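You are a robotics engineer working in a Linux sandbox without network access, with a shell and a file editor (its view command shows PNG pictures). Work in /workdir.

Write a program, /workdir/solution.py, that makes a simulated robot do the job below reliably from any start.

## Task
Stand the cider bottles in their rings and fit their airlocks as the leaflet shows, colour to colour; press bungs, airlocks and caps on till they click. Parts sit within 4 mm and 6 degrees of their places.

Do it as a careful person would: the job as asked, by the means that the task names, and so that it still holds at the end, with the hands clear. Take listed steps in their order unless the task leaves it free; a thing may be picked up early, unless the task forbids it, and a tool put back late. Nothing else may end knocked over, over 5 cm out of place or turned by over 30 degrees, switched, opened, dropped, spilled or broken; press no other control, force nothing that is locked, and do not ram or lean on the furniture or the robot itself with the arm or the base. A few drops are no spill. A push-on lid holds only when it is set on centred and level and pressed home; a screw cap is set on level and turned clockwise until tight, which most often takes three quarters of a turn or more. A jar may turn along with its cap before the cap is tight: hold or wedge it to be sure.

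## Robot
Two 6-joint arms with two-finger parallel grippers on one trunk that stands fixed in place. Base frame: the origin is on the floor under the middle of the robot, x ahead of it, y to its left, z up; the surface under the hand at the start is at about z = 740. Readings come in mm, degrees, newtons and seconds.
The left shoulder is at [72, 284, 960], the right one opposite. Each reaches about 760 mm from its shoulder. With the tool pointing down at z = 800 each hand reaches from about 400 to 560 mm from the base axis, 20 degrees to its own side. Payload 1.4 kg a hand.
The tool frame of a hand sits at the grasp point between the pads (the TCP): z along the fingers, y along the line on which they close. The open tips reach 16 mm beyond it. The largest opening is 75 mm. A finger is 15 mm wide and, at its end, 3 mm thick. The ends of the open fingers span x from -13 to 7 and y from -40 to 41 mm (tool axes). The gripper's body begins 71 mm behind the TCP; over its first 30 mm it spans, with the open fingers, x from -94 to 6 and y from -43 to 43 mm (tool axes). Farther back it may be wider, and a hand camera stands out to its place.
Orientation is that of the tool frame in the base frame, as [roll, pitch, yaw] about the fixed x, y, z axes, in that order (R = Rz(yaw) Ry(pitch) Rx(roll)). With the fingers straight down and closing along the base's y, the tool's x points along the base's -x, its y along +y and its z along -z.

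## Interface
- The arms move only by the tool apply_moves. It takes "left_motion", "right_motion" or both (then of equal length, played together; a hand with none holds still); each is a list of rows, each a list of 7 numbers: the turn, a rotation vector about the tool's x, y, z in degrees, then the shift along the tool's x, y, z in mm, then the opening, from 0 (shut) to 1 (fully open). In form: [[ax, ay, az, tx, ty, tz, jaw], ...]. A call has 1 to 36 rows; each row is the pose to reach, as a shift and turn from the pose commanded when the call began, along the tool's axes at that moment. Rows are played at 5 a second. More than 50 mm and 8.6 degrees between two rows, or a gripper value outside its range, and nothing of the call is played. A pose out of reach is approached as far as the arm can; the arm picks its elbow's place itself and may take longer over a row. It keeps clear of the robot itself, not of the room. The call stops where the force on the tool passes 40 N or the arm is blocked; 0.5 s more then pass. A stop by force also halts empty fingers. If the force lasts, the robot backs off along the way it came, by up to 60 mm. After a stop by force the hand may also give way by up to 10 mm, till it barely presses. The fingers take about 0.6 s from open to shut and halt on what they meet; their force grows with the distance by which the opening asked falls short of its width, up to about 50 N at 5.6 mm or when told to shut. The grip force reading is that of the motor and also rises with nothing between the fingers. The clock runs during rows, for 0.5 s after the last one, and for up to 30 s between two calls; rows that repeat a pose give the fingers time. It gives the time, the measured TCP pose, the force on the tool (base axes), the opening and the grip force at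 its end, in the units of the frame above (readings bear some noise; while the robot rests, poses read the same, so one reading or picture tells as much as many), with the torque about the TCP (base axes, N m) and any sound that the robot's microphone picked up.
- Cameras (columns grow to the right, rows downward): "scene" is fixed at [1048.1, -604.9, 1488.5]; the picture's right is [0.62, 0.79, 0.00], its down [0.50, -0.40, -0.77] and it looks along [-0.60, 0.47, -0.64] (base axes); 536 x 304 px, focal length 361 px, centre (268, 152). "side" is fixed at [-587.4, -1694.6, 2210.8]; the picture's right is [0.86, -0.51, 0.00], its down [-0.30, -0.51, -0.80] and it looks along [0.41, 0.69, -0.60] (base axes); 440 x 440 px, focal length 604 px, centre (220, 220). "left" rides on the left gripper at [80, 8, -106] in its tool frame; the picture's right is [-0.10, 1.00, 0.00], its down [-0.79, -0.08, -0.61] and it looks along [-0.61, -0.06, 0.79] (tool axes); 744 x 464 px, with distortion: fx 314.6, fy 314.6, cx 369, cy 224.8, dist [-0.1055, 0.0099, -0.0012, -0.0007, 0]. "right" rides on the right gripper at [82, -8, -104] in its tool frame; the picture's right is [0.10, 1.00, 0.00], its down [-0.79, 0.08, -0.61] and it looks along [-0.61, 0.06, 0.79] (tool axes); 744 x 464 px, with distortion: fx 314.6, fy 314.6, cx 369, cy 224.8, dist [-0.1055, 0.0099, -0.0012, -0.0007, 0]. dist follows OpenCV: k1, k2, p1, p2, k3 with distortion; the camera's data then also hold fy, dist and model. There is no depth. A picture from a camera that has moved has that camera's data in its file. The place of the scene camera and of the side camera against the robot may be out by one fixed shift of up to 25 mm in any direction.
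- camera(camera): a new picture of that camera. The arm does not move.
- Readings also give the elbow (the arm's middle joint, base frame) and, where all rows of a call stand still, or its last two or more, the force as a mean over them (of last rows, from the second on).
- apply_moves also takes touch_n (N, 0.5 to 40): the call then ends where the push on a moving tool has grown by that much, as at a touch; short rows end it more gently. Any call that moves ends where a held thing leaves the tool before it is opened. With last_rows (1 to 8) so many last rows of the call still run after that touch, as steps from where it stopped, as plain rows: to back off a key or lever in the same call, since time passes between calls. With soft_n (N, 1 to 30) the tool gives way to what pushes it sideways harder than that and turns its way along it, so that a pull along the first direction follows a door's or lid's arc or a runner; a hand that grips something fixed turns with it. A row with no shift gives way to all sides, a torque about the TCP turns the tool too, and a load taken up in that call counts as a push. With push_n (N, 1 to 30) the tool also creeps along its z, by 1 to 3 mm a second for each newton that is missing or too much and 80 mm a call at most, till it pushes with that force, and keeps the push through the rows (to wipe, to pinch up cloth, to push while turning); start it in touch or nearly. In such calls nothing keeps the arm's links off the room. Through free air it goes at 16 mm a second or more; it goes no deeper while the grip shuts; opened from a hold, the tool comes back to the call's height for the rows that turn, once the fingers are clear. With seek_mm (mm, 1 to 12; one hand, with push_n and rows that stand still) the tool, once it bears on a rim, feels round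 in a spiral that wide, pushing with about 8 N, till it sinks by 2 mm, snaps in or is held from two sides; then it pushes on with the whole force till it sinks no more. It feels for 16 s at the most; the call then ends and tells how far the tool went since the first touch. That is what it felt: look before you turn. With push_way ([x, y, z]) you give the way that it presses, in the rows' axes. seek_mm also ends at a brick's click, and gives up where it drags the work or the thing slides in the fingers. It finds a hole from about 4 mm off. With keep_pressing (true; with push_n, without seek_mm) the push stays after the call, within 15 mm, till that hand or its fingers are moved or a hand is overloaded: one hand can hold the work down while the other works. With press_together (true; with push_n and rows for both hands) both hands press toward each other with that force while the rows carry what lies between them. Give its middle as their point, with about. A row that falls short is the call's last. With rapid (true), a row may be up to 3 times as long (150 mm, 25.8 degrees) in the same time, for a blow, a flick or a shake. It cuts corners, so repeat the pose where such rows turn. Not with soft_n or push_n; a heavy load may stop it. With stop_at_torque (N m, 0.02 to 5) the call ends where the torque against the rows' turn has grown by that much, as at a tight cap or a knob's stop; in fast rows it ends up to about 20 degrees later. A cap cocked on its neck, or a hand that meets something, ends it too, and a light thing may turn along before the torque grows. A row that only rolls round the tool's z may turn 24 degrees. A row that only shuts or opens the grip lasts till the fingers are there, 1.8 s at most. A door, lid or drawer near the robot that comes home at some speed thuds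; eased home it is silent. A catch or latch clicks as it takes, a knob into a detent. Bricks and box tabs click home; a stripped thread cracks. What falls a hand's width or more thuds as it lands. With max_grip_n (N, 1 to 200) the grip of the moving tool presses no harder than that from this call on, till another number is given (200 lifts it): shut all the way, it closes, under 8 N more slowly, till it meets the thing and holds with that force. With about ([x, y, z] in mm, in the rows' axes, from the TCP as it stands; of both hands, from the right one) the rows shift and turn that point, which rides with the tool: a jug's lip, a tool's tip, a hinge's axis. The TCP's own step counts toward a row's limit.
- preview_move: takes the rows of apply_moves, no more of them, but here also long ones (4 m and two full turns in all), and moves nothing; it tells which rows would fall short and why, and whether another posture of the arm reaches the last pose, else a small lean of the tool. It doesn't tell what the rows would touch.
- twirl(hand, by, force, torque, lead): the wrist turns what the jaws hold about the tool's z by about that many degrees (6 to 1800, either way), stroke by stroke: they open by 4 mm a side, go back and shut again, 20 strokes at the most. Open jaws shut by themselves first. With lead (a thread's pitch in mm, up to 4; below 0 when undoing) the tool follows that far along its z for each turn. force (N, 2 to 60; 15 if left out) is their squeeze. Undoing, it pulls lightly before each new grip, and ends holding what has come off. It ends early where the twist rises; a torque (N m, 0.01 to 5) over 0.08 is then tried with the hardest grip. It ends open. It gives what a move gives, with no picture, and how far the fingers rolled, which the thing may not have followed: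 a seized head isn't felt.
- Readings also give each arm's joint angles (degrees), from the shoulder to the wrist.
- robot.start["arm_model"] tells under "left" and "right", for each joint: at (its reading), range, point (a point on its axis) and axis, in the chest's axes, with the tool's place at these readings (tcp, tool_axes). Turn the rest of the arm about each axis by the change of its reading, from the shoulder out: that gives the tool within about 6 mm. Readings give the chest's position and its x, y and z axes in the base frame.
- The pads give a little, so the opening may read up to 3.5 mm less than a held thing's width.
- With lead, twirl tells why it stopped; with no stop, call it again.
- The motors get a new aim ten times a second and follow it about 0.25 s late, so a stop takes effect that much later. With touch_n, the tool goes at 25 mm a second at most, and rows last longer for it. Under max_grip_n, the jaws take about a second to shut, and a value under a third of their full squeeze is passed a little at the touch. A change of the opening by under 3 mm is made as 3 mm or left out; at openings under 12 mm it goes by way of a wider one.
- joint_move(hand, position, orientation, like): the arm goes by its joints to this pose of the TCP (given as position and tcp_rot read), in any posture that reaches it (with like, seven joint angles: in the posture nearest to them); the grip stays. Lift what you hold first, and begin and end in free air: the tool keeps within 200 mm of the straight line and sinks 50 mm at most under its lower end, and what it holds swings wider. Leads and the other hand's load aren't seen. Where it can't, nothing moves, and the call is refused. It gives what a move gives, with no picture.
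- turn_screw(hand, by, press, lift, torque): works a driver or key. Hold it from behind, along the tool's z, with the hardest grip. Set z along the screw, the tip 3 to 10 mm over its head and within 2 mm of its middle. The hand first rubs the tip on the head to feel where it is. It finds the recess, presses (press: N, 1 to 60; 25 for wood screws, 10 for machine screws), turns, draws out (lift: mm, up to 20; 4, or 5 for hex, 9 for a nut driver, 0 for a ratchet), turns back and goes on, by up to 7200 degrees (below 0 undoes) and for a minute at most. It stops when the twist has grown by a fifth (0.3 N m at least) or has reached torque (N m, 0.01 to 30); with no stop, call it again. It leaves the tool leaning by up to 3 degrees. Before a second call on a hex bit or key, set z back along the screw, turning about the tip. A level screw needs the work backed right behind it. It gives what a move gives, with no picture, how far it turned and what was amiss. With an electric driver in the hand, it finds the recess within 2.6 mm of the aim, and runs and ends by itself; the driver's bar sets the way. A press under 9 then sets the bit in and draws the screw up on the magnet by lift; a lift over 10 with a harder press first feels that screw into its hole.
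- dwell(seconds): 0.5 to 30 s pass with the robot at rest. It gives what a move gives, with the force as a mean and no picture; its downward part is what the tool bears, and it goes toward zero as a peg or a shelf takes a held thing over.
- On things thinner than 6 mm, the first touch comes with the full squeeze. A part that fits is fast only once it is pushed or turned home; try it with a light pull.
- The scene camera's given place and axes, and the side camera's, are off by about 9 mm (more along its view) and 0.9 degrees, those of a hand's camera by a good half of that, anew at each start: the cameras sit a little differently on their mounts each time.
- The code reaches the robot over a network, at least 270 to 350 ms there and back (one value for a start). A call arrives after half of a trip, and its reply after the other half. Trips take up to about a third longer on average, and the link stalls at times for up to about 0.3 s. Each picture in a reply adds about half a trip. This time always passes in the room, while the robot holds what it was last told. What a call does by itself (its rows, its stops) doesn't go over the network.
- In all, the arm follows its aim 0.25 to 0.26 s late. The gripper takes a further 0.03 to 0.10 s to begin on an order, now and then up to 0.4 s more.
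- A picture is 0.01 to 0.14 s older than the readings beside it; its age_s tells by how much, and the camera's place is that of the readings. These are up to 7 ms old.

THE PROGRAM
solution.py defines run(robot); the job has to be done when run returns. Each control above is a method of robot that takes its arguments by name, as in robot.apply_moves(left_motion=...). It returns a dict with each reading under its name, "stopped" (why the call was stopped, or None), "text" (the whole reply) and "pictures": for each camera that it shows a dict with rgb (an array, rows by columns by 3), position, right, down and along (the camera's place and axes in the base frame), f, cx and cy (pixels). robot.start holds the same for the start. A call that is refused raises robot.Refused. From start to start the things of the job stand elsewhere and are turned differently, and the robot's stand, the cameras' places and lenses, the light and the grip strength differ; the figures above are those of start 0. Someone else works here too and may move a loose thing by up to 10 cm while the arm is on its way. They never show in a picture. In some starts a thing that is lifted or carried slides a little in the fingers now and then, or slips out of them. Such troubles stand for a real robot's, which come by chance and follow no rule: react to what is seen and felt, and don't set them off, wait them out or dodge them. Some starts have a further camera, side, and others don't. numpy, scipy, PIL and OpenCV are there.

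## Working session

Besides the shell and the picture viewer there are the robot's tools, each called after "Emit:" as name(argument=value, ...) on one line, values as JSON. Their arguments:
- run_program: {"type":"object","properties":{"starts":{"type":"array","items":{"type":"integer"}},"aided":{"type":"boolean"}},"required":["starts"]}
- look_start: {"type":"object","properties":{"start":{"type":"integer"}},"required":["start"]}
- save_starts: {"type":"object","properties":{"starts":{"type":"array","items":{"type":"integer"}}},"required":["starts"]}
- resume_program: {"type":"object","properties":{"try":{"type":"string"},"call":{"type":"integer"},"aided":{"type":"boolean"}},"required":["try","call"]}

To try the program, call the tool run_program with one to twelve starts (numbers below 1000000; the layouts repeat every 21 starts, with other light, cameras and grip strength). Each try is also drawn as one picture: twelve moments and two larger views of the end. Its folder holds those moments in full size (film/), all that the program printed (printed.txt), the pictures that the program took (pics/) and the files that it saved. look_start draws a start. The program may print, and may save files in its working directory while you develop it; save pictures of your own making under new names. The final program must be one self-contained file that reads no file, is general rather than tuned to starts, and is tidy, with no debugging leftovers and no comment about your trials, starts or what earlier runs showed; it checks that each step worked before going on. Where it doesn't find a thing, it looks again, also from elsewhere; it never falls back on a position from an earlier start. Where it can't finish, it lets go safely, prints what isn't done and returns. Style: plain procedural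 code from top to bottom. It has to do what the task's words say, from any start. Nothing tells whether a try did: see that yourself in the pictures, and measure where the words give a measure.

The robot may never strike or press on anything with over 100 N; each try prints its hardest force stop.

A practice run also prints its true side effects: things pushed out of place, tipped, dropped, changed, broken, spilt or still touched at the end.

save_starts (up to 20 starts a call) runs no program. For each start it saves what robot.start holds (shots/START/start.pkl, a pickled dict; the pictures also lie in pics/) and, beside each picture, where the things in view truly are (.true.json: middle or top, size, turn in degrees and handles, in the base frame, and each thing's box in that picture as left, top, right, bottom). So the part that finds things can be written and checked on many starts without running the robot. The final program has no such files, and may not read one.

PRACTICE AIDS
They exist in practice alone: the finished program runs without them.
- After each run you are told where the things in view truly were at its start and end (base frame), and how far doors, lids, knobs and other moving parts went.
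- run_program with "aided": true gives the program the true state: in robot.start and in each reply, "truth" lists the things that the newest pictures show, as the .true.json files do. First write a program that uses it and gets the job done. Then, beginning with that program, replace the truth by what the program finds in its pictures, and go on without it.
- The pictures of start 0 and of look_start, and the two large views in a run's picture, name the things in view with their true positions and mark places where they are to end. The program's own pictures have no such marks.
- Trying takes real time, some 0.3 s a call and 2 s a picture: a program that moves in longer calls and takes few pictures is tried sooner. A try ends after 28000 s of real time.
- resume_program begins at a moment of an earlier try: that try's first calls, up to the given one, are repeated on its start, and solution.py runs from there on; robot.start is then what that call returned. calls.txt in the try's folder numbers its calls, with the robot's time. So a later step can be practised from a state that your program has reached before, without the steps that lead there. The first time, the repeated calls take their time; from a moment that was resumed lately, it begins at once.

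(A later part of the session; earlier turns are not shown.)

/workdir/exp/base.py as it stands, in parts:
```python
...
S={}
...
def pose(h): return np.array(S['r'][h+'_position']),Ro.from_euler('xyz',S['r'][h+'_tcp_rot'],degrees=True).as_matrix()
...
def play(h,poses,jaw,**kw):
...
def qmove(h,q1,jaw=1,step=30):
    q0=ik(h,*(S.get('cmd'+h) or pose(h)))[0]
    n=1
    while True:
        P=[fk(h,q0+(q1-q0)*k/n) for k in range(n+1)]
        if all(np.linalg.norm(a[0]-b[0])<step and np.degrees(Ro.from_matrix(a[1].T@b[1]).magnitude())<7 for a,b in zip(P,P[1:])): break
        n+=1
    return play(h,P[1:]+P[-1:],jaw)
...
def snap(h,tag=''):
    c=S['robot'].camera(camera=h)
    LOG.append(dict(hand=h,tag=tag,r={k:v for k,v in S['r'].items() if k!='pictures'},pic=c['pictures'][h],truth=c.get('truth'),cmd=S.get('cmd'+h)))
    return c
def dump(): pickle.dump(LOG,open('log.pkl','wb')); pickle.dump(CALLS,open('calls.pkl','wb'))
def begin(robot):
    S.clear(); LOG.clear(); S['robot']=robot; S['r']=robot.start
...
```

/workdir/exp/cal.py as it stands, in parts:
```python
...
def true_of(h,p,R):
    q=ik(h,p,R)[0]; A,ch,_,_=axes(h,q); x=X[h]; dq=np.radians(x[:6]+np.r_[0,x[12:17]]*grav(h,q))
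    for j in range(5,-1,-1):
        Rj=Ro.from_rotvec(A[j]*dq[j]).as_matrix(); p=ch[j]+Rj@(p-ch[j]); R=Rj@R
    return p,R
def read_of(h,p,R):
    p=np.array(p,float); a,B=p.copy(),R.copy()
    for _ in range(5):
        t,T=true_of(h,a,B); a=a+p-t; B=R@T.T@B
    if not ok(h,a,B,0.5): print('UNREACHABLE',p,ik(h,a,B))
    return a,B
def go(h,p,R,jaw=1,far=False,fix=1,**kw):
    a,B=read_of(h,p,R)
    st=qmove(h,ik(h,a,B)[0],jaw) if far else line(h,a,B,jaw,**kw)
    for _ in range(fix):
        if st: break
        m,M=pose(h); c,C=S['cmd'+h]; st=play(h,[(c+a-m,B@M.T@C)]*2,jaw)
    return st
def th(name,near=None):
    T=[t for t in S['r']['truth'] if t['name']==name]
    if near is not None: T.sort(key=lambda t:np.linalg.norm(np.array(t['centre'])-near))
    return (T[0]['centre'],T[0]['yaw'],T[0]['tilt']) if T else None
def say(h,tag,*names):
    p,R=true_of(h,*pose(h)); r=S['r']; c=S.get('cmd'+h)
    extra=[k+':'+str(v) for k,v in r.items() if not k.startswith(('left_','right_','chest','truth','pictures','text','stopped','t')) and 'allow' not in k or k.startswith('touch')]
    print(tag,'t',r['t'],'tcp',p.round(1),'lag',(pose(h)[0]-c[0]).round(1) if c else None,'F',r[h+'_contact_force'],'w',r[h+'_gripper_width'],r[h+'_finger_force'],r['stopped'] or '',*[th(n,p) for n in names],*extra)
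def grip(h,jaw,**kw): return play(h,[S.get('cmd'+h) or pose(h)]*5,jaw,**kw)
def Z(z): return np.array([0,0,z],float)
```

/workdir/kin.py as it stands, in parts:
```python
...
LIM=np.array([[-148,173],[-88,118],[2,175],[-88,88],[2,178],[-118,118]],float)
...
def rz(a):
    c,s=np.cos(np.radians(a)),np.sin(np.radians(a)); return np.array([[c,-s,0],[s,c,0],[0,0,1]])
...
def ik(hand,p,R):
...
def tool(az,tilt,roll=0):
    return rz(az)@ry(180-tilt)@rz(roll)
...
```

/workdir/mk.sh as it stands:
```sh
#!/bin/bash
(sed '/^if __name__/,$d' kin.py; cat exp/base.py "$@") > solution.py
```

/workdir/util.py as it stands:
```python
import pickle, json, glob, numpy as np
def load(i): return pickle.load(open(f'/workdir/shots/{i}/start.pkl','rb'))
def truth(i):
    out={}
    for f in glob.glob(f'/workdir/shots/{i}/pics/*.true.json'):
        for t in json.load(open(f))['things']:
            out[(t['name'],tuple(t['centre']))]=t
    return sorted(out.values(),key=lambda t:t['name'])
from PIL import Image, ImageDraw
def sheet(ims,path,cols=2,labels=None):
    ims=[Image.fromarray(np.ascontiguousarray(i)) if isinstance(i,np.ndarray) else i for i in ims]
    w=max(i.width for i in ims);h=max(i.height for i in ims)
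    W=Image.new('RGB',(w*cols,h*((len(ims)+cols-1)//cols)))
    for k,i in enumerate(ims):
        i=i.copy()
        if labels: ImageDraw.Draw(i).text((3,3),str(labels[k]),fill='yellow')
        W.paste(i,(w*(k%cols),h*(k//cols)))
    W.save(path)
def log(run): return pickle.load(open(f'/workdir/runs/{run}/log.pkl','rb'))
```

```bash
cd /workdir && cat an6.py && python3 an6.py 009_start21 | head -90; cat runs/008_start21/printed.txt | cut -c1-220
```

```text
from util import *
from kin import *
import sys
np.set_printoptions(precision=2,suppress=True,linewidth=200)
exec(open('exp/cal.py').read())
for h,cmd,r,tag in pickle.load(open(f'runs/{sys.argv[1]}/calls.pkl','rb')):
    if not tag: continue
    q=np.delete(r[h+'_joint angles'],2); qc=ik(h,*cmd)[0]; A,ch,p,R=axes(h,q)
    F=np.array(r[h+'_contact_force']); M=np.array(r[h+'_ft_torque'])
    tau=np.array([(np.cross((p-c)/1000,F)+M)@a for a,c in zip(A,ch)]); lev=np.array([np.cross((p-c)/1000,[0,0,1])@a for a,c in zip(A,ch)])
    print(tag,'dq',q-qc,'tau',tau,'F',F, lev[1:5] if tag=='load' else '')
press dq [-0.1  -0.15 -0.33  0.79 -0.18 -0.08] tau [-0.17 -0.55 -0.46 -0.15  0.07 -0.03] F [ 0.2 -0.6  1.5] 
press dq [ 0.   -0.22 -0.48  1.   -0.18 -0.08] tau [-0.21  0.01  0.08  0.07  0.11 -0.01] F [-0.4 -0.4  0.2] 
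press dq [ 0.   -0.71 -0.61  1.61 -0.18 -0.08] tau [-0.3  -4.51 -0.84  0.26  0.06 -0.03] F [-6.5  1.7 16.7] 
press dq [ 0.   -1.21 -0.61  2.51 -0.18 -0.08] tau [-0.39 -8.91 -1.93  0.35  0.04 -0.04] F [-11.5   3.4  32.6] 
press dq [-0.1  -2.63 -0.99  4.2  -0.18 -0.08] tau [-0.24 -5.28 -1.16  0.21  0.06 -0.02] F [-6.9  2.1 19.2] 
press dq [ 0.27  0.85  0.25 -0.83 -0.06  0.34] tau [ 0.22 -0.63 -0.46 -0.13 -0.17 -0.  ] F [0.2 0.6 1.9] 
press dq [ 0.37  0.16  0.17  0.03 -0.06  0.54] tau [-1.08 -3.76 -0.6   0.52  0.08  0.03] F [-5.4 -4.2 15.6] 
press dq [ 0.17 -0.55  0.01  0.89 -0.26  0.74] tau [-1.45 -7.68 -2.06  0.5  -0.23  0.1 ] F [-8.4 -5.8 30.1] 
press dq [-0.13 -1.78 -0.12  2.13 -0.76  0.74] tau [-1.14 -4.87 -1.41  0.23 -0.05  0.02] F [-5.1 -4.3 18.8] 
press dq [ 0.26  0.2   0.6  -0.64  0.23 -0.13] tau [-0.31 -0.81 -0.62 -0.27  0.07 -0.02] F [ 0.5 -0.7  1.2] 
press dq [ 0.06  0.06  0.4  -0.01  0.13 -0.23] tau [-0.57 -1.3   0.68  0.8   0.17 -0.02] F [-7.1  1.3  4.7] 
press dq [ 0.06 -0.39  0.33  0.51  0.13 -0.23] tau [-0.09 -5.37 -1.59  0.02 -0.03  0.06] F [-7.6  2.3 12. ] 
press dq [ 0.16 -0.85  0.18  1.22  0.13 -0.23] tau [-0.79 -9.04 -1.58  0.85  0.06 -0.01] F [-18.3   4.3  22.1] 
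press dq [ 0.16 -1.32  0.15  1.91  0.13 -0.23] tau [ -0.5  -11.55  -2.36   0.84  -0.02   0.  ] F [-21.5   5.8  27.7] 
press dq [ 0.16 -2.4  -0.04  3.19  0.13 -0.13] tau [ 0.32 -3.52 -1.41 -0.22 -0.12  0.05] F [-3.   1.5  7.3] 
load dq [-0.01  0.22  1.71  1.42 -0.08  0.09] tau [ 0.46  3.61  3.67  2.47 -0.12  0.03] F [-8.2 -2.9 -5.5] [-0.61 -0.39 -0.14  0.  ]
load dq [ 0.01  0.41  1.92  1.1  -0.33 -0.05] tau [-0.15  2.14  0.81 -0.07 -0.01 -0.04] F [ 3.3  1.4 -4.7] [-0.47 -0.38 -0.13  0.01]
load dq [-0.19  0.59  1.44  1.57  0.09 -0.18] tau [ 0.46  2.    0.79 -0.06 -0.16  0.06] F [ 3.1  2.1 -4.8] [-0.43 -0.37 -0.14 -0.  ]
load dq [0.14 0.99 1.35 0.73 0.39 0.13] tau [ 0.28  1.45  1.13  0.14 -0.1   0.03] F [ 2.5  0.9 -5. ] [-0.31 -0.38 -0.14 -0.  ]
load dq [0.01 0.36 1.09 0.14 1.72 0.11] tau [0.56 1.72 2.21 0.75 0.12 0.11] F [-1.4  1.7 -5.5] [-0.3  -0.31 -0.06 -0.08]
load dq [ 0.07  0.16  1.59 -0.26 -1.64 -0.15] tau [-0.31  1.86  2.42  0.82 -0.35 -0.07] F [-1.8 -1.  -6. ] [-0.3  -0.31 -0.07  0.07]
load dq [-0.12 -0.26  2.14  0.83  0.15  0.06] tau [ 0.48  2.63  2.75  1.34 -0.06  0.07] F [-3.2  1.6 -5. ] [-0.52 -0.38 -0.14 -0.02]
load dq [-0.28 -3.33  8.63 -2.39 -0.11 -0.28] tau [0.06 3.87 3.21 1.99 0.01 0.03] F [-5.7  1.  -6.1] [-0.61 -0.38 -0.14 -0.02]
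at t 12.5 tcp [637.9 -34.8 875. ] lag [-0.6 -1.   2. ] F [0.1, 0.5, 0.3] w 75.0 0.1  ([641.0, -34.0, 812.0], 47.0, 0)
shut t 15.3 tcp [638.6 -34.7 874.9] lag [ 0.1 -0.9  1.9] F [0.4, -0.7, 1.9] w 33.5 50.3  ([641.0, -34.0, 813.0], 47.0, 0)
lift t 18.0 tcp [637.1 -35.5 924.2] lag [ -9.5  -4.4 -13. ] F [-2.5, -1.1, -4.7] w 33.5 50.2  ([638.0, -35.0, 860.0], 47.0, 1)
[  0.89705345   0.48840328 -64.17610215]
over t 22.2 tcp [495.4 -52.3 922.5] lag [ -9.5  -6.  -10. ] F [-3.4, -1.6, -5.2] w 33.5 50.2  ([497.0, -53.0, 857.0], 47.0, 1)
44 t 23.8 tcp [495.1 -51.9 917.8] lag [-7.1 -4.3 -2.4] F [-2.6, -0.9, 3.7] w 33.5 50.1  ([496.0, -53.0, 854.0], 46.0, 2)
38 t 24.8 tcp [500.2 -49.8 916.1] lag [-1.9 -2.2  1.9] F [-0.7, 0.4, 2.9] w 33.5 50.5  ([499.0, -52.0, 853.0], 46.0, 4)
32 t 25.9 tcp [503.6 -47.7 914.7] lag [ 1.5 -0.3  6.5] F [0.2, 0.0, 6.1] w 33.5 50.3  ([501.0, -51.0, 852.0], 45.0, 6)
26 t 26.9 tcp [508.3 -46.2 912.1] lag [ 6.3  1.2 10. ] F [1.1, -0.1, 4.8] w 33.5 50.1  ([504.0, -49.0, 850.0], 45.0, 8)
20 t 28.0 tcp [512.2 -44.2 906.8] lag [10.2  3.2 10.6] F [2.1, 0.6, 1.3] w 33.5 50.3  ([507.0, -47.0, 845.0], 45.0, 8)
16 t 29.1 tcp [506.1 -47.  897.4] lag [4.  0.4 5.3] F [-1.7, -0.3, 8.6] w 33.2 49.7  ([504.0, -48.0, 835.0], 43.0, 5)
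12 t 30.2 tcp [507.  -46.  896.2] lag [5.  1.4 8.1] F [-2.1, -1.0, 10.1] w 33.2 50.0  ([505.0, -48.0, 835.0], 43.0, 5)
open t 32.9 tcp [502.2 -48.  888. ] lag [ 0.1 -0.6 -0.2] F [0.4, 0.8, 1.2] w 74.7 0.0  ([501.0, -51.0, 832.0], 38.0, 0)
back t 36.1 tcp [475.  -58.3 963.9] lag [-1.1  0.4 -1. ] F [-1.3, -1.0, -1.1] w 74.7 0.1  ([501.0, -51.0, 832.0], 38.0, 0)
at t 49.4 tcp [ 319.6 -491.   770.4] lag [-0.1  0.3 -1.4] F [-0.2, -1.7, -0.4] w 74.7 0.1  ([321.0, -492.0, 753.0], -78.0, 0)
shut t 52.2 tcp [ 319.7 -491.1  770.8] lag [ 0.   0.2 -1. ] F [-0.4, -0.2, -0.3] w 25.7 47.0  ([322.0, -492.0, 753.0], -78.0, 0)
lift t 56.9 tcp [ 320.3 -492.1  961.3] lag [ 0.1  0.2 -0.4] F [-0.3, 1.0, -1.0] w 25.7 46.8  ([324.0, -495.0, 945.0], -78.0, 1)
[ 4.06422146 -0.18722134 16.47978805]
over t 63.2 tcp [496.4 -52.1 951.3] lag [ 0.9 -1.1 -0.3] F [-2.1, -1.6, -0.7] w 25.7 46.9  ([503.0, -51.0, 936.0], -17.0, 1)
16 t 65.3 tcp [495.9 -53.4 935.8] lag [ 1.2 -0.5 -2. ] F [-2.2, 0.0, -0.5] w 32.5 50.3  ([502.0, -50.0, 921.0], -17.0, 0) ([501.0, -51.0, 832.0], 38.0, 0)
12 t 66.5 tcp [494.5 -52.7 932.9] lag [-0.2  0.1 -0.9] F [1.1, -0.5, 0.8] w 32.9 49.5  ([501.0, -51.0, 918.0], -17.0, 0) ([501.0, -51.0, 832.0], 38.0, 0)
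8 t 67.5 tcp [494.3 -52.6 928.9] lag [-0.3  0.2 -0.9] F [-0.3, -0.7, 0.0] w 32.9 50.4  ([501.0, -51.0, 914.0], -17.0, 0) ([501.0, -51.0, 832.0], 38.0, 0)
4 t 68.6 tcp [494.1 -52.7 925.3] lag [-0.5  0.1 -0.5] F [1.3, 0.5, 0.9] w 32.9 49.6  ([500.0, -51.0, 910.0], -17.0, 0) ([501.0, -51.0, 832.0], 38.0, 0)
0 t 69.7 tcp [494.6 -52.2 922.2] lag [-0.1  0.6  0.4] F [0.4, -0.3, 1.1] w 32.9 49.6  ([501.0, -50.0, 907.0], -17.0, 0) ([501.0, -51.0, 832.0], 38.0, 0)
-3 t 70.7 tcp [494.7 -52.5 921.8] lag [0.  0.3 3. ] F [2.1, 0.7, 6.0] w 32.9 50.4  ([501.0, -50.0, 907.0], -17.0, 1) ([501.0, -51.0, 832.0], 38.0, 0)
-6 t 71.8 tcp [495.7 -53.4 920.9] lag [ 1.  -0.6  5.1] F [-0.6, 0.0, 9.8] w 32.9 50.3  ([502.0, -50.0, 907.0], -17.0, 1) ([501.0, -51.0, 833.0], 38.0, 0)
-9 t 72.8 tcp [497.1 -52.4 920.6] lag [2.5 0.4 7.7] F [-0.2, -0.3, 10.6] w 32.9 50.4  ([503.0, -49.0, 907.0], -17.0, 2) ([502.0, -50.0, 833.0], 38.0, 1)
-12 t 73.9 tcp [497.3 -52.9 920. ] lag [ 2.7 -0.1 10.2] F [-3.6, -0.9, 14.1] w 32.9 50.2  ([503.0, -49.0, 907.0], -17.0, 2) ([502.0, -50.0, 833.0], 38.0, 1)
-15 t 75.0 tcp [496.5 -52.4 918.7] lag [ 1.9  0.4 11.9] F [-4.1, -1.5, 17.0] w 32.9 50.2  ([503.0, -49.0, 907.0], -16.0, 0) ([502.0, -50.0, 833.0], 38.0, 1) heard:snap
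-18 t 76.0 tcp [499.2 -51.5 917.9] lag [ 4.5  1.3 14.1] F [-4.7, -2.4, 20.6] w 32.9 50.0  ([505.0, -48.0, 907.0], -16.0, 1) ([503.0, -50.0, 833.0], 38.0, 2)
open t 78.6 tcp [495.7 -53.6 903.1] lag [ 1.  -0.7 -0.7] F [-1.2, -1.0, 0.2] w 75.0 0.1  ([501.0, -51.0, 906.0], -16.0, 0)
back t 81.7 tcp [477.  -61.7 989.4] lag [ 0.5 -0.8 -0.5] F [-1.4, -1.6, -1.1] w 75.0 0.1  ([501.0, -51.0, 906.0], -16.0, 0)
```

```bash
cd /workdir && tail -3 runs/008_start21/calls.txt; cat > /tmp/t1.py <<'E'
import sys; sys.path.insert(0,'/workdir')
from kin import *
np.set_printoptions(precision=0,suppress=True,linewidth=170)
for R0 in (380,440,500,560,620):
  for t in (45,55,65,75,90,100,110):
    q,sl=ik('right',np.array([60+R0,-300,955.]),tool(0,t)); print(R0,t,q[1:4],int(sl),'' if (q>LIM[:,0]).all() and (q<LIM[:,1]).all() and sl>0 else 'X',end=' | ')
  print()
print(ik('right',np.array([524,-539,760.]),tool(-15,0)),ik('right',np.array([524,-539,800.]),tool(-15,0)),ik('right',np.array([524,-539,800.]),tool(-15,10)))
E
python3 /tmp/t1.py
```

```text
55 80.4 s apply_moves
56 81.7 s apply_moves
57 82.0 s camera
380 45 [ -5. 124.  16.] 220  | 380 55 [-10. 135.   0.] 263  | 380 65 [-13. 146. -17.] 305  | 380 75 [-13. 155. -38.] 344  | 380 90 [  1. 166. -77.] 390  | 380 100 [  20.  168. -108.] 400 X | 380 110 [  40.  165. -136.] 388 X | 
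440 45 [  8. 111.  16.] 173  | 440 55 [  3. 123.  -1.] 215  | 440 65 [  1. 133. -19.] 256  | 440 75 [  2. 143. -39.] 293  | 440 90 [ 12. 152. -74.] 332  | 440 100 [ 25. 154. -99.] 340 X | 440 110 [  39.  152. -121.] 331 X | 
500 45 [21. 94. 20.] 122  | 500 55 [ 16. 108.   1.] 164  | 500 65 [ 13. 119. -17.] 204  | 500 75 [ 14. 129. -37.] 238  | 500 90 [ 21. 138. -69.] 273  | 500 100 [ 31. 139. -90.] 280 X | 500 110 [  41.  138. -109.] 272 X | 
560 45 [35. 74. 26.] 69  | 560 55 [28. 90.  7.] 110  | 560 65 [ 25. 103. -13.] 149  | 560 75 [ 25. 113. -33.] 181  | 560 90 [ 30. 122. -62.] 214  | 560 100 [ 37. 124. -81.] 220  | 560 110 [ 46. 122. -98.] 213 X | 
620 45 [53. 42. 40.] 15  | 620 55 [42. 68. 15.] 55  | 620 65 [37. 84. -6.] 92  | 620 75 [ 36.  95. -26.] 124  | 620 90 [ 40. 105. -54.] 154  | 620 100 [ 45. 107. -72.] 160  | 620 110 [ 53. 105. -88.] 154  | 
(array([-26.,  86.,  14.,  80.,  90., -11.]), np.float64(-30.25873100911349)) (array([-26.,  82.,  14.,  85.,  90., -11.]), np.float64(-34.65460271570328)) (array([-27.,  72.,  31.,  67.,  88., -12.]), np.float64(5.73696877978557))
```

```bash
cd /workdir && cat > exp/e6.py <<'E'
def press(h,p,R,jaw,names,step=3,n=14,fmax=34,**kw):
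    a,B=read_of(h,p,R)
    for i in range(n):
        m,M=pose(h); c,C=S['cmd'+h]
        d=a-m; d[2]=-step
        st=play(h,[(c+d,B@M.T@C)]*2,jaw,**kw); say(h,'p%d'%i,*names)
        if st or S['r'].get('heard') or S['r'][h+'_contact_force'][2]>fmax: break
def run(robot):
    begin(robot); h='right'; n='green airlock'
    S['tag']=None
    R=tool(-20,12); g=np.array([522,-249,757.])+rz(-20)@[-6,0,2]
    qmove(h,ik(h,np.array([430,-200,1000.]),tool(15,40))[0])
    go(h,g+Z(70),tool(-20,20),far=True); snap(h,'pre'); go(h,g,R); snap(h,'at'); say(h,'at',n)
    grip(h,0,max_grip_n=15); say(h,'shut',n)
    go(h,g+Z(60),R,0); snap(h,'held'); say(h,'lift',n)
    R=tool(-90,12); g=np.array([395,-290,759.])
    go(h,g+Z(60),R,0,far=True); go(h,g+Z(1),R,0); grip(h,1); say(h,'put',n); go(h,g+Z(70),R); snap(h); say(h,'up',n)
    c,yaw,_=th(n); R=tool(yaw+270,-25); g=np.array(c)+rz(yaw+90)@[-6,0,1]
    go(h,g+Z(70),R,far=True); snap(h,'pre'); go(h,g,R); snap(h,'at'); say(h,'at',n)
    grip(h,0); say(h,'shut',n)
    go(h,g+Z(100),R,0); snap(h,'held'); say(h,'lift',n)
    qmove(h,ik(h,np.array([430,-200,1020.]),tool(15,65))[0],0); snap(h,'held'); say(h,'up',n)
    R=tool(28,65); top=np.array([501,-51,919.]); p,Rt=true_of(h,*pose(h)); off=Rt.T@(np.array(th(n)[0])-p); print(off)
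    r=top+Z(41)-R@off
    go(h,r+Z(20),R,0,far=True); snap(h,'over'); say(h,'over',n)
    r[:2]+=(top[:2]-th(n)[0][:2])
    go(h,r+Z(5),R,0); snap(h,'over'); say(h,'over',n)
    r[:2]+=(top[:2]-th(n)[0][:2])
    go(h,r-Z(5),R,0); snap(h,'in'); say(h,'in',n)
    S['tag']='press'
    press(h,r,R,0,[n],step=4,n=16)
    S['tag']=None
    snap(h,'pressed'); grip(h,1); say(h,'open',n)
    go(h,r+Z(30)-R@[0,0,60],R); snap(h); say(h,'back',n)
    dump()
E
./mk.sh exp/cal.py exp/e6.py
```

```text
(no output)
```

Emit:
resume_program(try="008_start21", call=57, aided=true)

```text
start 21: the program ran to its end; ended at 176 s after 61 calls; force stops 0; side effects: none; picture: runs/010_start21/film.png
truly, at the start (base frame, mm): red trial bottle middle [316.0, 210.0, 812.0], turned -42.0 degrees; airlock float middle [316.0, -224.0, 762.0], turned 169.0 degrees; green trial bottle middle [641.0, -34.0, 812.0], turned 47.0 degrees; airlock float middle [488.0, -501.0, 762.0], turned 174.0 degrees; blue trial bottle middle [628.0, 107.0, 812.0], turned 46.0 degrees; airlock float middle [739.0, -301.0, 762.0], turned -62.0 degrees; red bung middle [262.0, -297.0, 753.0], turned -41.0 degrees; red airlock middle [524.0, -539.0, 757.0], turned 75.0 degrees; red airlock cap middle [336.0, -394.0, 747.0], turned -163.0 degrees; green bung middle [321.0, -492.0, 753.0], turned -78.0 degrees; green airlock middle [522.0, -249.0, 757.0], turned -110.0 degrees; green airlock cap middle [495.0, -595.0, 747.0], turned 54.0 degrees; blue bung middle [532.0, -426.0, 753.0], turned -126.0 degrees; blue airlock middle [599.0, -146.0, 757.0], turned -10.0 degrees; blue airlock cap middle [463.0, -331.0, 747.0], turned 29.0 degrees; airlock rack middle [610.0, -350.0, 755.0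], turned -90.0 degrees
truly, at the end (base frame, mm): red trial bottle middle [316.0, 210.0, 812.0], turned -42.0 degrees; airlock float middle [316.0, -224.0, 762.0], turned 169.0 degrees; green trial bottle middle [501.0, -51.0, 832.0], turned 38.0 degrees; airlock float middle [488.0, -501.0, 762.0], turned 174.0 degrees; blue trial bottle middle [628.0, 107.0, 812.0], turned 46.0 degrees; airlock float middle [739.0, -301.0, 762.0], turned -62.0 degrees; red bung middle [262.0, -297.0, 753.0], turned -41.0 degrees; red airlock middle [524.0, -539.0, 757.0], turned 75.0 degrees; red airlock cap middle [336.0, -394.0, 747.0], turned -163.0 degrees; green bung middle [501.0, -51.0, 906.0], turned -16.0 degrees; green airlock middle [501.0, -51.0, 945.0], turned 86.0 degrees; green airlock cap middle [495.0, -595.0, 747.0], turned 54.0 degrees; blue bung middle [532.0, -426.0, 753.0], turned -126.0 degrees; blue airlock middle [599.0, -146.0, 757.0], turned -10.0 degrees; blue airlock cap middle [395.0, -376.0, 747.0], turned 33.0 degrees; airlock rack middle [610.0, -350.0, 755.0], turned -90.0 degrees
 F [0.0, 0.3, 0.0] w 33.5 14.2  ([502.0, -51.0, 979.0], 83.0, 1)
over t 145.4 tcp [499.9 -51.8 969.4] lag [ 0.  -1.1 -1.1] F [0.2, -0.3, 0.8] w 33.5 13.7  ([501.0, -52.0, 963.0], 83.0, 1)
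in t 148.3 tcp [500.8 -50.9 961.4] lag [1.4 0.5 1.3] F [0.0, 0.9, -0.1] w 33.5 13.7  ([501.0, -51.0, 955.0], 83.0, 1)
p0 t 150.1 tcp [500.8 -52.  958.3] lag [ 1.9 -0.2  2.1] F [1.2, 0.0, 0.9] w 33.5 14.2  ([501.0, -51.0, 952.0], 83.0, 0)
p1 t 151.3 tcp [500.1 -50.9 953.8] lag [1.7 0.2 1.6] F [0.5, 1.0, 0.9] w 33.5 14.1  ([501.0, -51.0, 948.0], 83.0, 1)
p2 t 152.6 tcp [500.8 -50.7 951.5] lag [2.1 0.8 3.3] F [-0.1, -0.4, 1.7] w 33.5 14.2  ([501.0, -51.0, 945.0], 83.0, 0)
p3 t 153.8 tcp [501.1 -50.2 951.1] lag [2.9 1.9 6.8] F [-1.1, -0.2, 3.5] w 33.5 13.9  ([502.0, -50.0, 945.0], 83.0, 0)
p4 t 155.1 tcp [502.1 -50.  950.8] lag [ 4.7  3.3 10.5] F [-3.4, -2.3, 3.0] w 33.5 13.6  ([503.0, -50.0, 946.0], 83.0, 1)
p5 t 156.4 tcp [502.6 -50.6 950.5] lag [ 7.   3.9 14.2] F [-1.7, -0.6, 4.3] w 33.5 14.2  ([503.0, -50.0, 946.0], 83.0, 1)
p6 t 157.6 tcp [503.1 -49.4 950.1] lag [ 9.8  5.7 17.8] F [-2.8, -1.0, 6.3] w 33.5 13.4  ([504.0, -49.0, 946.0], 83.0, 1)
p7 t 158.8 tcp [502.  -49.3 949.9] lag [11.5  7.7 21.6] F [-0.6, -1.8, 7.6] w 33.5 13.9  ([503.0, -49.0, 946.0], 83.0, 1)
p8 t 160.1 tcp [502.6 -51.2 949.5] lag [13.9  7.9 25.2] F [-0.9, -0.3, 7.4] w 33.5 14.2  ([503.0, -50.0, 946.0], 83.0, 1)
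p9 t 161.3 tcp [501.7 -49.1 949.1] lag [15.2 10.1 28.8] F [-2.4, -1.5, 8.3] w 33.5 13.6  ([503.0, -50.0, 945.0], 83.0, 1)
p10 t 162.6 tcp [502.4 -50.6 948.7] lag [17.3 10.7 32.4] F [-2.0, -0.3, 9.8] w 33.5 13.9  ([503.0, -49.0, 945.0], 83.0, 1)
p11 t 163.8 tcp [502.9 -50.7 948.2] lag [19.9 11.2 35.9] F [-1.7, -1.3, 10.4] w 33.5 14.0  ([504.0, -49.0, 946.0], 83.0, 1)
p12 t 165.1 tcp [503.2 -50.7 947.4] lag [22.7 11.8 39.1] F [-2.0, -1.4, 13.1] w 33.5 14.3  ([504.0, -49.0, 946.0], 83.0, 1)
p13 t 166.3 tcp [501.9 -50.  946.4] lag [24.3 13.  42.1] F [-1.9, 0.2, 12.5] w 33.5 14.3  ([504.0, -49.0, 946.0], 83.0, 1)
p14 t 167.6 tcp [503.6 -49.  945.9] lag [27.6 15.2 45.6] F [-3.0, -0.9, 12.9] w 33.5 13.9  ([506.0, -48.0, 946.0], 83.0, 2)
p15 t 168.8 tcp [503.6 -49.5 945.6] lag [30.8 16.9 49.3] F [-0.7, -0.8, 14.6] w 33.5 14.1  ([506.0, -48.0, 946.0], 83.0, 3)
open t 171.4 tcp [473.6 -66.4 897.8] lag [0.3 0.1 1.4] F [-1.3, -1.5, -0.6] w 75.0 0.0  ([501.0, -51.0, 945.0], 86.0, 0)
back t 174.9 tcp [ 451.2  -77.9 1022. ] lag [ 0.3 -0.3  0.1] F [1.4, 0.8, 0.5] w 75.0 0.0  ([501.0, -51.0, 945.0], 86.0, 0)
```

```bash
cd /workdir && head -12 runs/010_start21/printed.txt | cut -c1-200; python3 an6.py 010_start21; python3 -c "
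from util import *
L=log('010_start21'); print([l['tag'] for l in L])
sheet([l['pic']['rgb'] for l in L[:6]],'view/a.png',2); sheet([l['pic']['rgb'] for l in L[6:]],'view/b.png',2)"
```

```text
at t 91.9 tcp [ 515.8 -247.6  758.4] lag [-3.7 -1.   2.5] F [-1.4, -1.0, 0.9] w 75.0 0.0  ([522.0, -249.0, 757.0], -110.0, 90)
shut t 97.1 tcp [ 516.9 -247.3  757.9] lag [-2.5 -0.7  2. ] F [-1.8, -0.2, 0.1] w 33.5 13.8  ([523.0, -249.0, 757.0], -110.0, 90)
lift t 100.0 tcp [ 515.  -247.3  820.2] lag [-3.9 -0.3  0.2] F [0.6, -0.8, -0.1] w 33.5 13.8  ([521.0, -249.0, 819.0], -110.0, 90)
put t 110.0 tcp [ 393.4 -290.   758.9] lag [-4.5 -0.   3.2] F [-0.3, 0.1, 1.9] w 75.0 0.1  ([392.0, -295.0, 757.0], -180.0, 90)
up t 112.9 tcp [ 395.5 -291.1  830.3] lag [-3.1 -1.3  3. ] F [-1.4, 0.0, 0.9] w 75.0 0.1  ([392.0, -295.0, 757.0], -180.0, 90)
at t 124.5 tcp [ 391.7 -289.2  757.8] lag [-3.8 -1.2  3. ] F [-0.1, -0.6, 0.6] w 75.0 0.1  ([392.0, -295.0, 757.0], -180.0, 90)
shut t 129.7 tcp [ 392.5 -288.8  757.9] lag [-3.  -0.8  3.1] F [0.4, -0.5, 1.0] w 33.5 13.8  ([392.0, -295.0, 757.0], -180.0, 91)
lift t 133.0 tcp [ 391.4 -289.2  857.4] lag [-3.2 -0.3  2.6] F [-1.6, -0.7, -0.2] w 33.5 14.1  ([391.0, -294.0, 857.0], 180.0, 90)
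up t 138.3 tcp [ 425.  -200.2 1020. ] lag [-3.9  0.2 -0.8] F [1.0, 0.3, 0.6] w 33.5 13.8  ([425.0, -199.0, 1014.0], 69.0, 2)
[5.2413016  1.28748135 2.8099424 ]
over t 142.6 tcp [502.1 -52.4 985.6] lag [-0.8 -1.   0.6] F [0.0, 0.3, 0.0] w 33.5 14.2  ([502.0, -51.0, 979.0], 83.0, 1)
over t 145.4 tcp [499.9 -51.8 969.4] lag [ 0.  -1.1 -1.1] F [0.2, -0.3, 0.8] w 33.5 13.7  ([501.0, -52.0, 963.0], 83.0, 1)
press dq [-0.    0.09 -0.41  0.11  0.22  0.06] tau [-0.27 -0.44 -0.65 -0.33  0.07 -0.04] F [1.2 0.  0.9] 
press dq [-0.02  0.14 -0.39  0.03  0.17  0.07] tau [ 0.3  -0.45 -0.63 -0.32 -0.09  0.05] F [0.5 1.  0.9] 
press dq [ 0.03  0.01 -0.45  0.02  0.16  0.12] tau [-0.14 -0.79 -0.6  -0.26  0.03  0.01] F [-0.1 -0.4  1.7] 
press dq [ 0.06 -0.22 -0.38 -0.63  0.13  0.15] tau [ 0.16 -1.58 -1.07 -0.44 -0.04  0.05] F [-1.1 -0.2  3.5] 
press dq [ 0.13 -0.23 -0.31 -1.61  0.26  0.18] tau [-0.17 -1.39 -0.14  0.    0.01  0.08] F [-3.4 -2.3  3. ] 
press dq [ 0.1  -0.36 -0.49 -2.19  0.28  0.21] tau [ 0.17 -2.05 -1.3  -0.58 -0.08  0.05] F [-1.7 -0.6  4.3] 
press dq [ 0.13 -0.28 -0.77 -3.    0.36  0.22] tau [ 0.28 -2.98 -1.79 -0.77 -0.12  0.07] F [-2.8 -1.   6.3] 
press dq [ 0.25 -0.33 -0.71 -4.02  0.44  0.22] tau [-0.65 -3.6  -2.71 -1.23  0.2  -0.01] F [-0.6 -1.8  7.6] 
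press dq [ 0.23 -0.48 -0.32 -5.46  0.67  0.27] tau [ 0.11 -3.56 -2.8  -1.31 -0.06  0.03] F [-0.9 -0.3  7.4] 
press dq [ 0.33 -0.64 -0.61 -5.52  0.73  0.37] tau [-0.05 -4.06 -2.76 -1.3   0.   -0.  ] F [-2.4 -1.5  8.3] 
press dq [ 0.34 -0.79 -0.87 -5.92  0.75  0.14] tau [ 0.3  -4.74 -3.56 -1.66 -0.07  0.08] F [-2.  -0.3  9.8] 
press dq [ 0.31 -0.89 -0.88 -6.8   0.78  0.09] tau [-0.17 -4.99 -3.71 -1.72  0.06  0.03] F [-1.7 -1.3 10.4] 
press dq [ 0.04 -0.97 -0.97 -7.33  0.5  -0.02] tau [-0.15 -6.32 -4.76 -2.22  0.05  0.01] F [-2.  -1.4 13.1] 
press dq [ 0.03 -1.09 -0.72 -8.57  0.39 -0.06] tau [ 0.58 -6.05 -4.77 -2.26 -0.21  0.06] F [-1.9  0.2 12.5] 
press dq [ 0.03 -1.04 -0.83 -9.61  0.15  0.  ] tau [ 0.36 -6.27 -4.55 -2.16 -0.11 -0.  ] F [-3.  -0.9 12.9] 
press dq [-0.   -1.04 -1.43 -9.62  0.16 -0.07] tau [-0.2  -7.17 -5.84 -2.8   0.07  0.02] F [-0.7 -0.8 14.6] 
['pre', 'at', 'held', '', 'pre', 'at', 'held', 'held', 'over', 'over', 'in', 'pressed', '']
```

View /workdir/view/a.png

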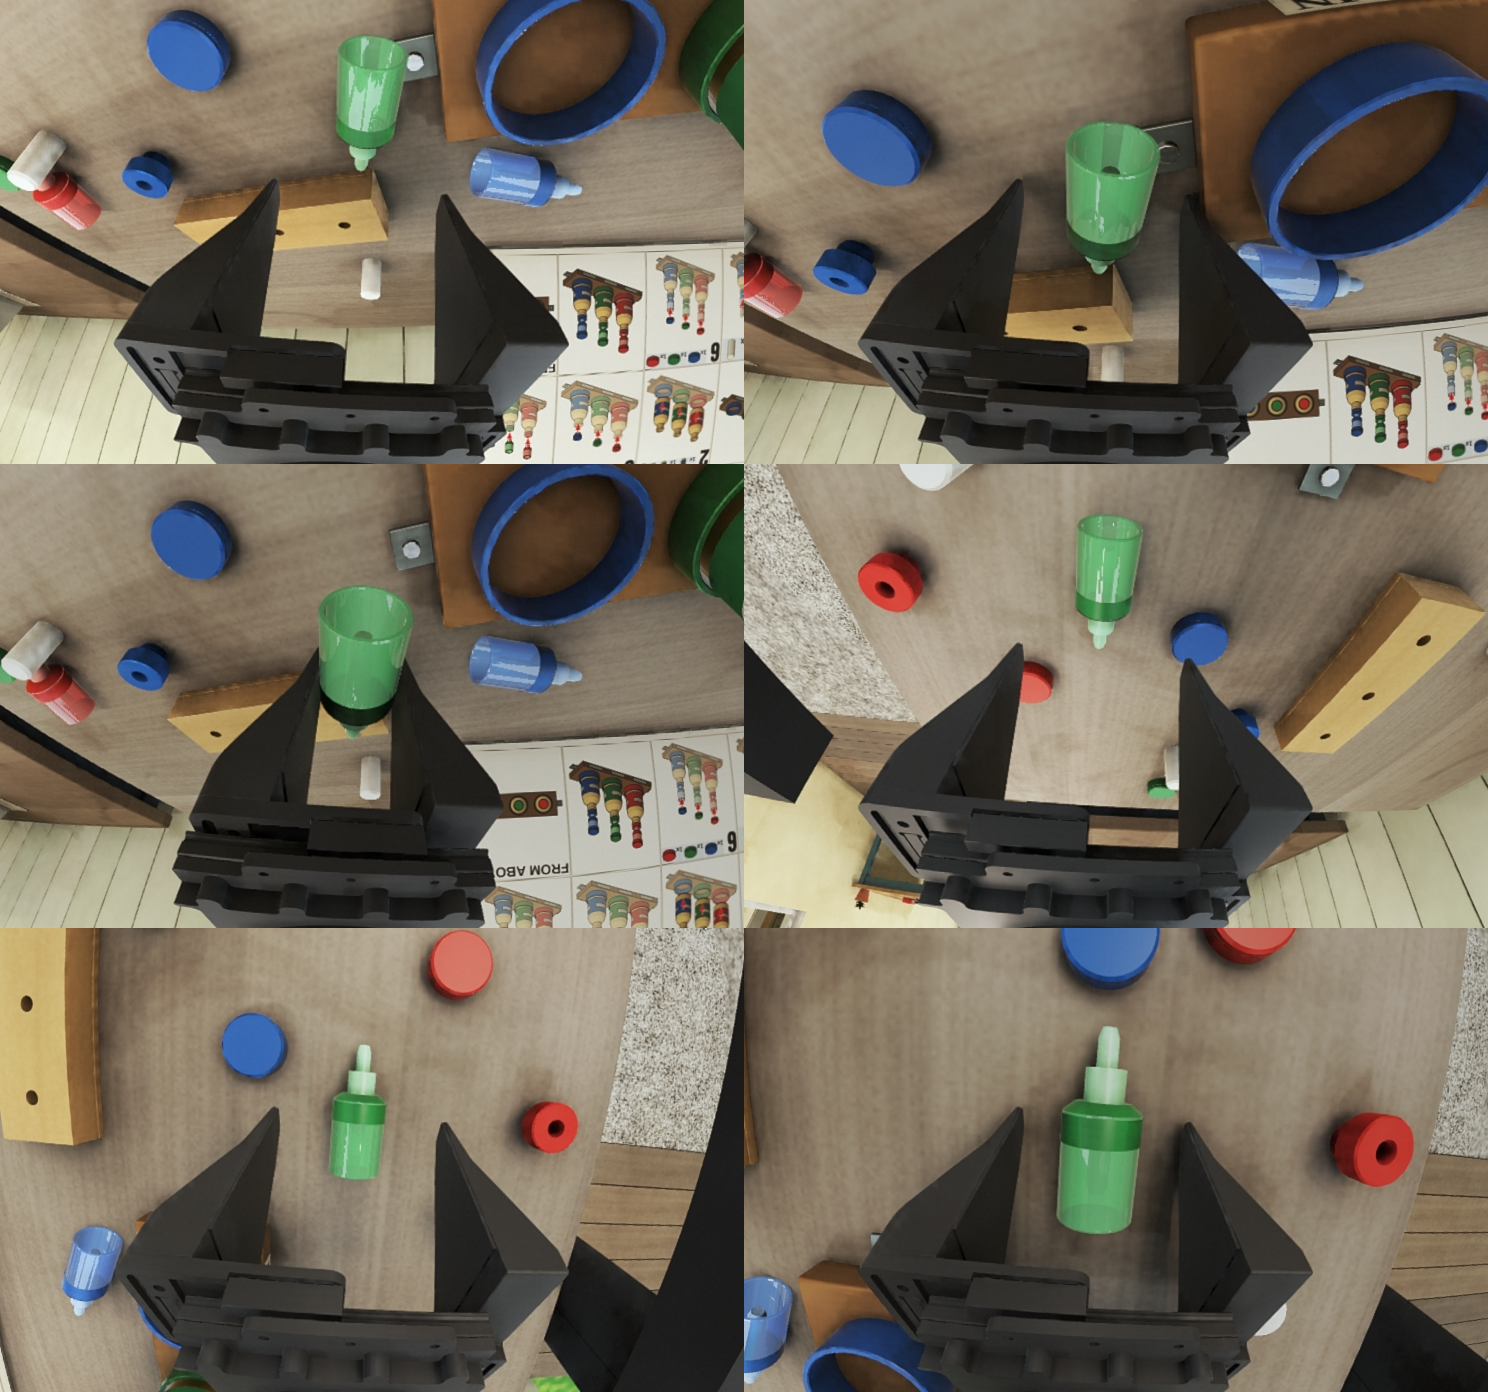

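View /workdir/view/b.png

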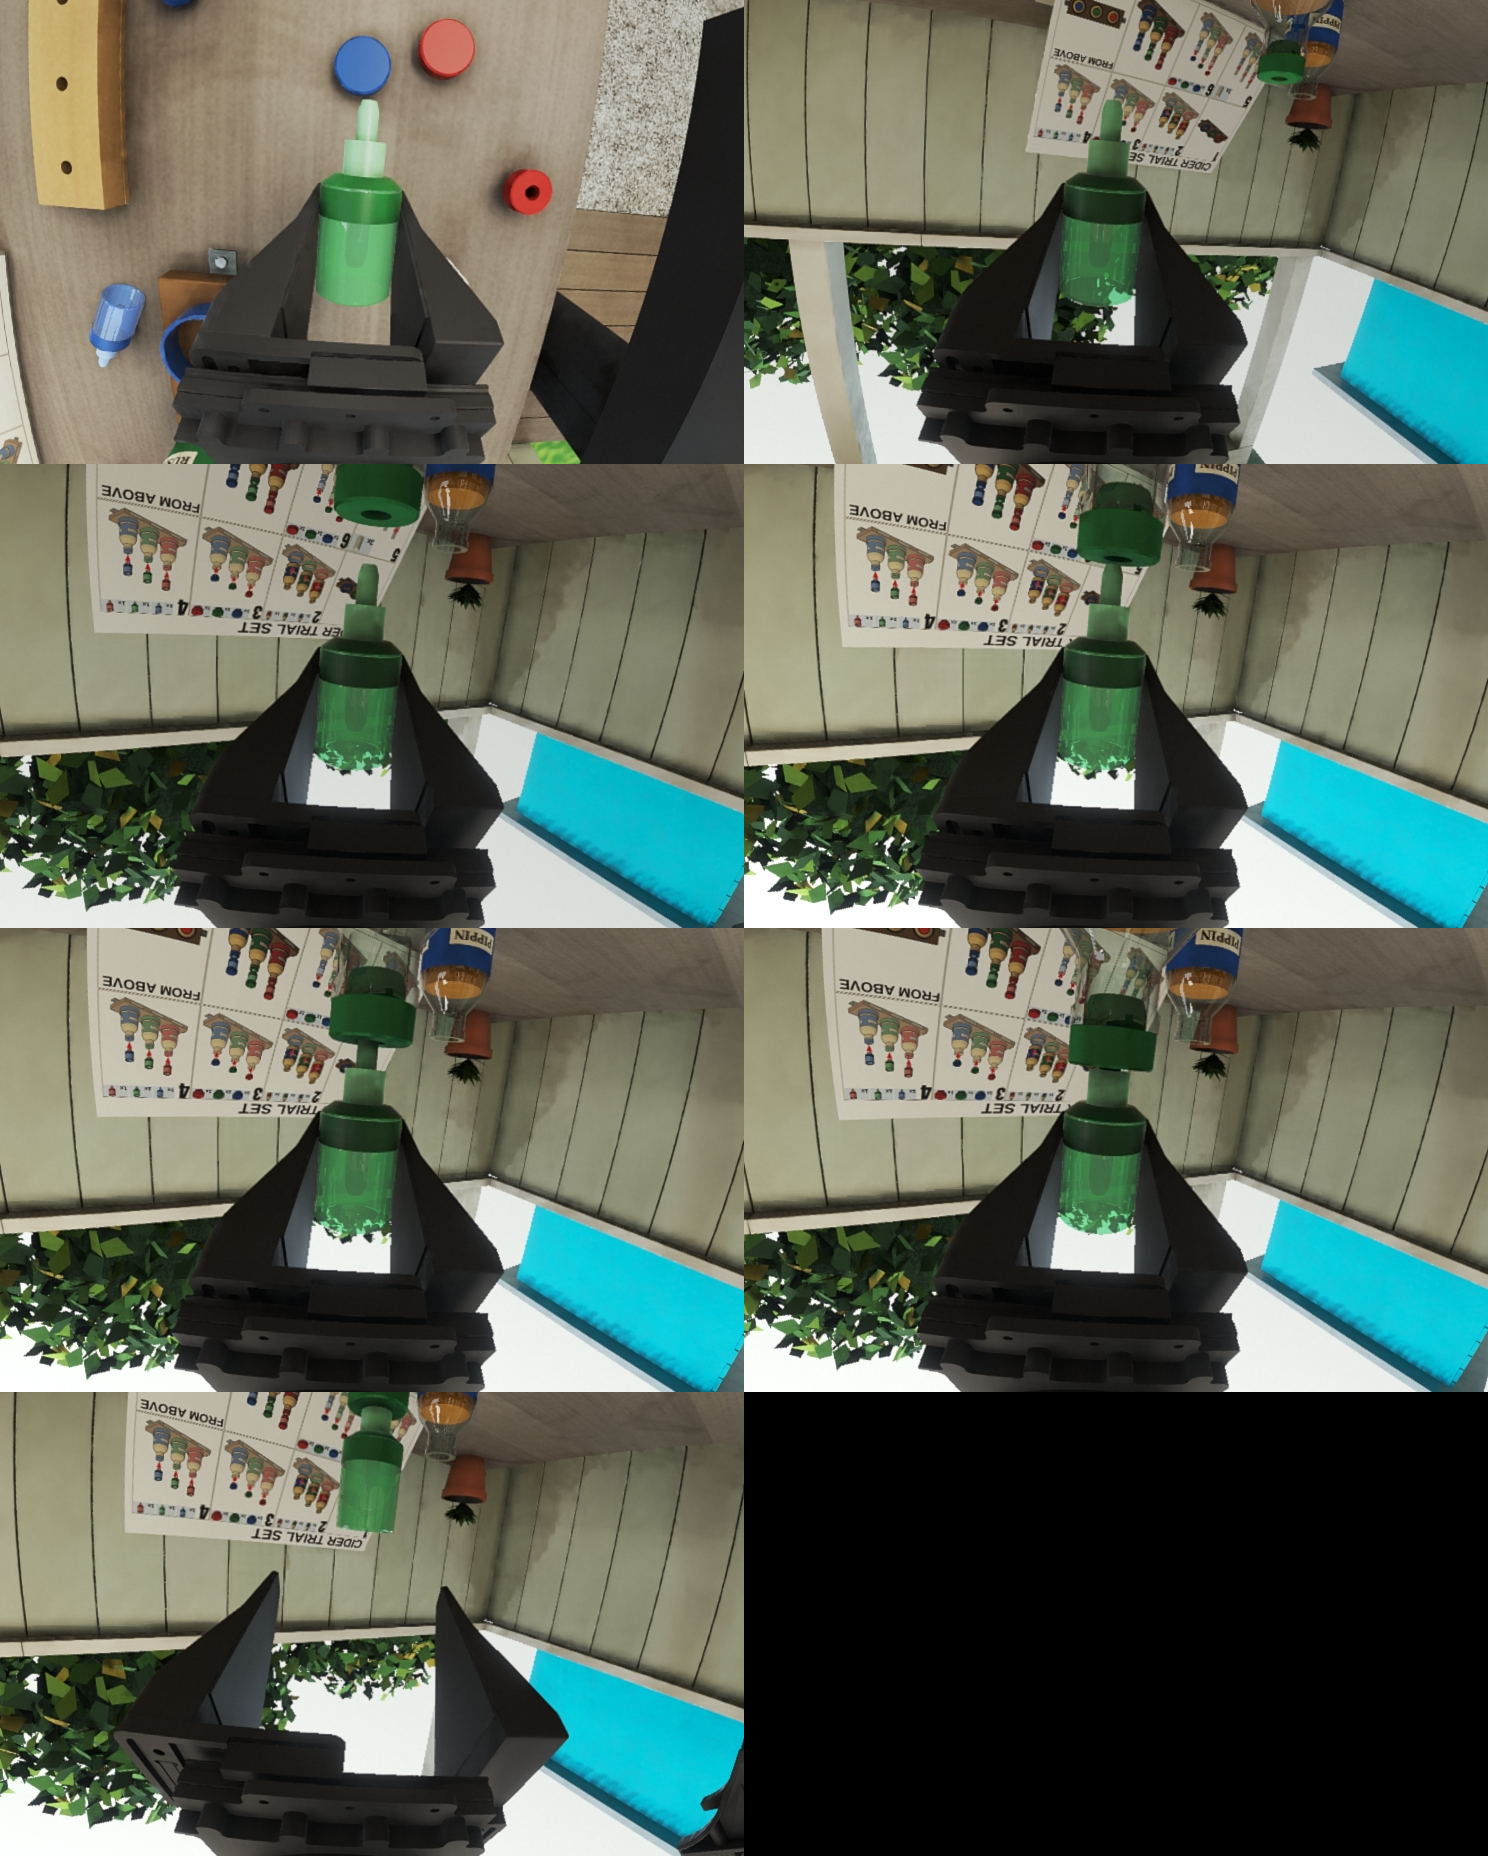

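```bash
cd /workdir && sed -n '92,120p' runs/010_start21/calls.txt | tr '\n' ';'; cat > exp/e7.py <<'E'
def run(robot):
    begin(robot); h='right'; n='green airlock'
    p,R=true_of(h,*pose(h)); way=(R.T@[0,0,-1.]).tolist()
    for f in (8,14,20,26):
        r=S['r']=robot.apply_moves(right_motion=[[0,0,0,0,0,0,0]]*15,push_n=f,push_way=way,keep_pressing=True)
        say(h,'push%d'%f,n,'green trial bottle'); print(r['right_tcp_rot']); snap(h)
        if r.get('heard') or r['stopped']: break
    print(r['text'][:1500].split('truth')[0])
    dump()
E
./mk.sh exp/cal.py exp/e7.py
```

```text
92 144.2 s apply_moves;93 145.4 s apply_moves;94 145.8 s camera;95 147.1 s apply_moves;96 148.3 s apply_moves;97 148.7 s camera;98 150.1 s apply_moves;99 151.3 s apply_moves;100 152.6 s apply_moves;101 153.8 s apply_moves;102 155.1 s apply_moves;103 156.4 s apply_moves;104 157.6 s apply_moves;105 158.8 s apply_moves;106 160.1 s apply_moves;107 161.3 s apply_moves;108 162.6 s apply_moves;109 163.8 s apply_moves;110 165.1 s apply_moves;111 166.3 s apply_moves;112 167.6 s apply_moves;113 168.8 s apply_moves;114 169.2 s camera;115 171.4 s apply_moves;116 173.7 s apply_moves;117 174.9 s apply_moves;118 175.3 s camera;
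```

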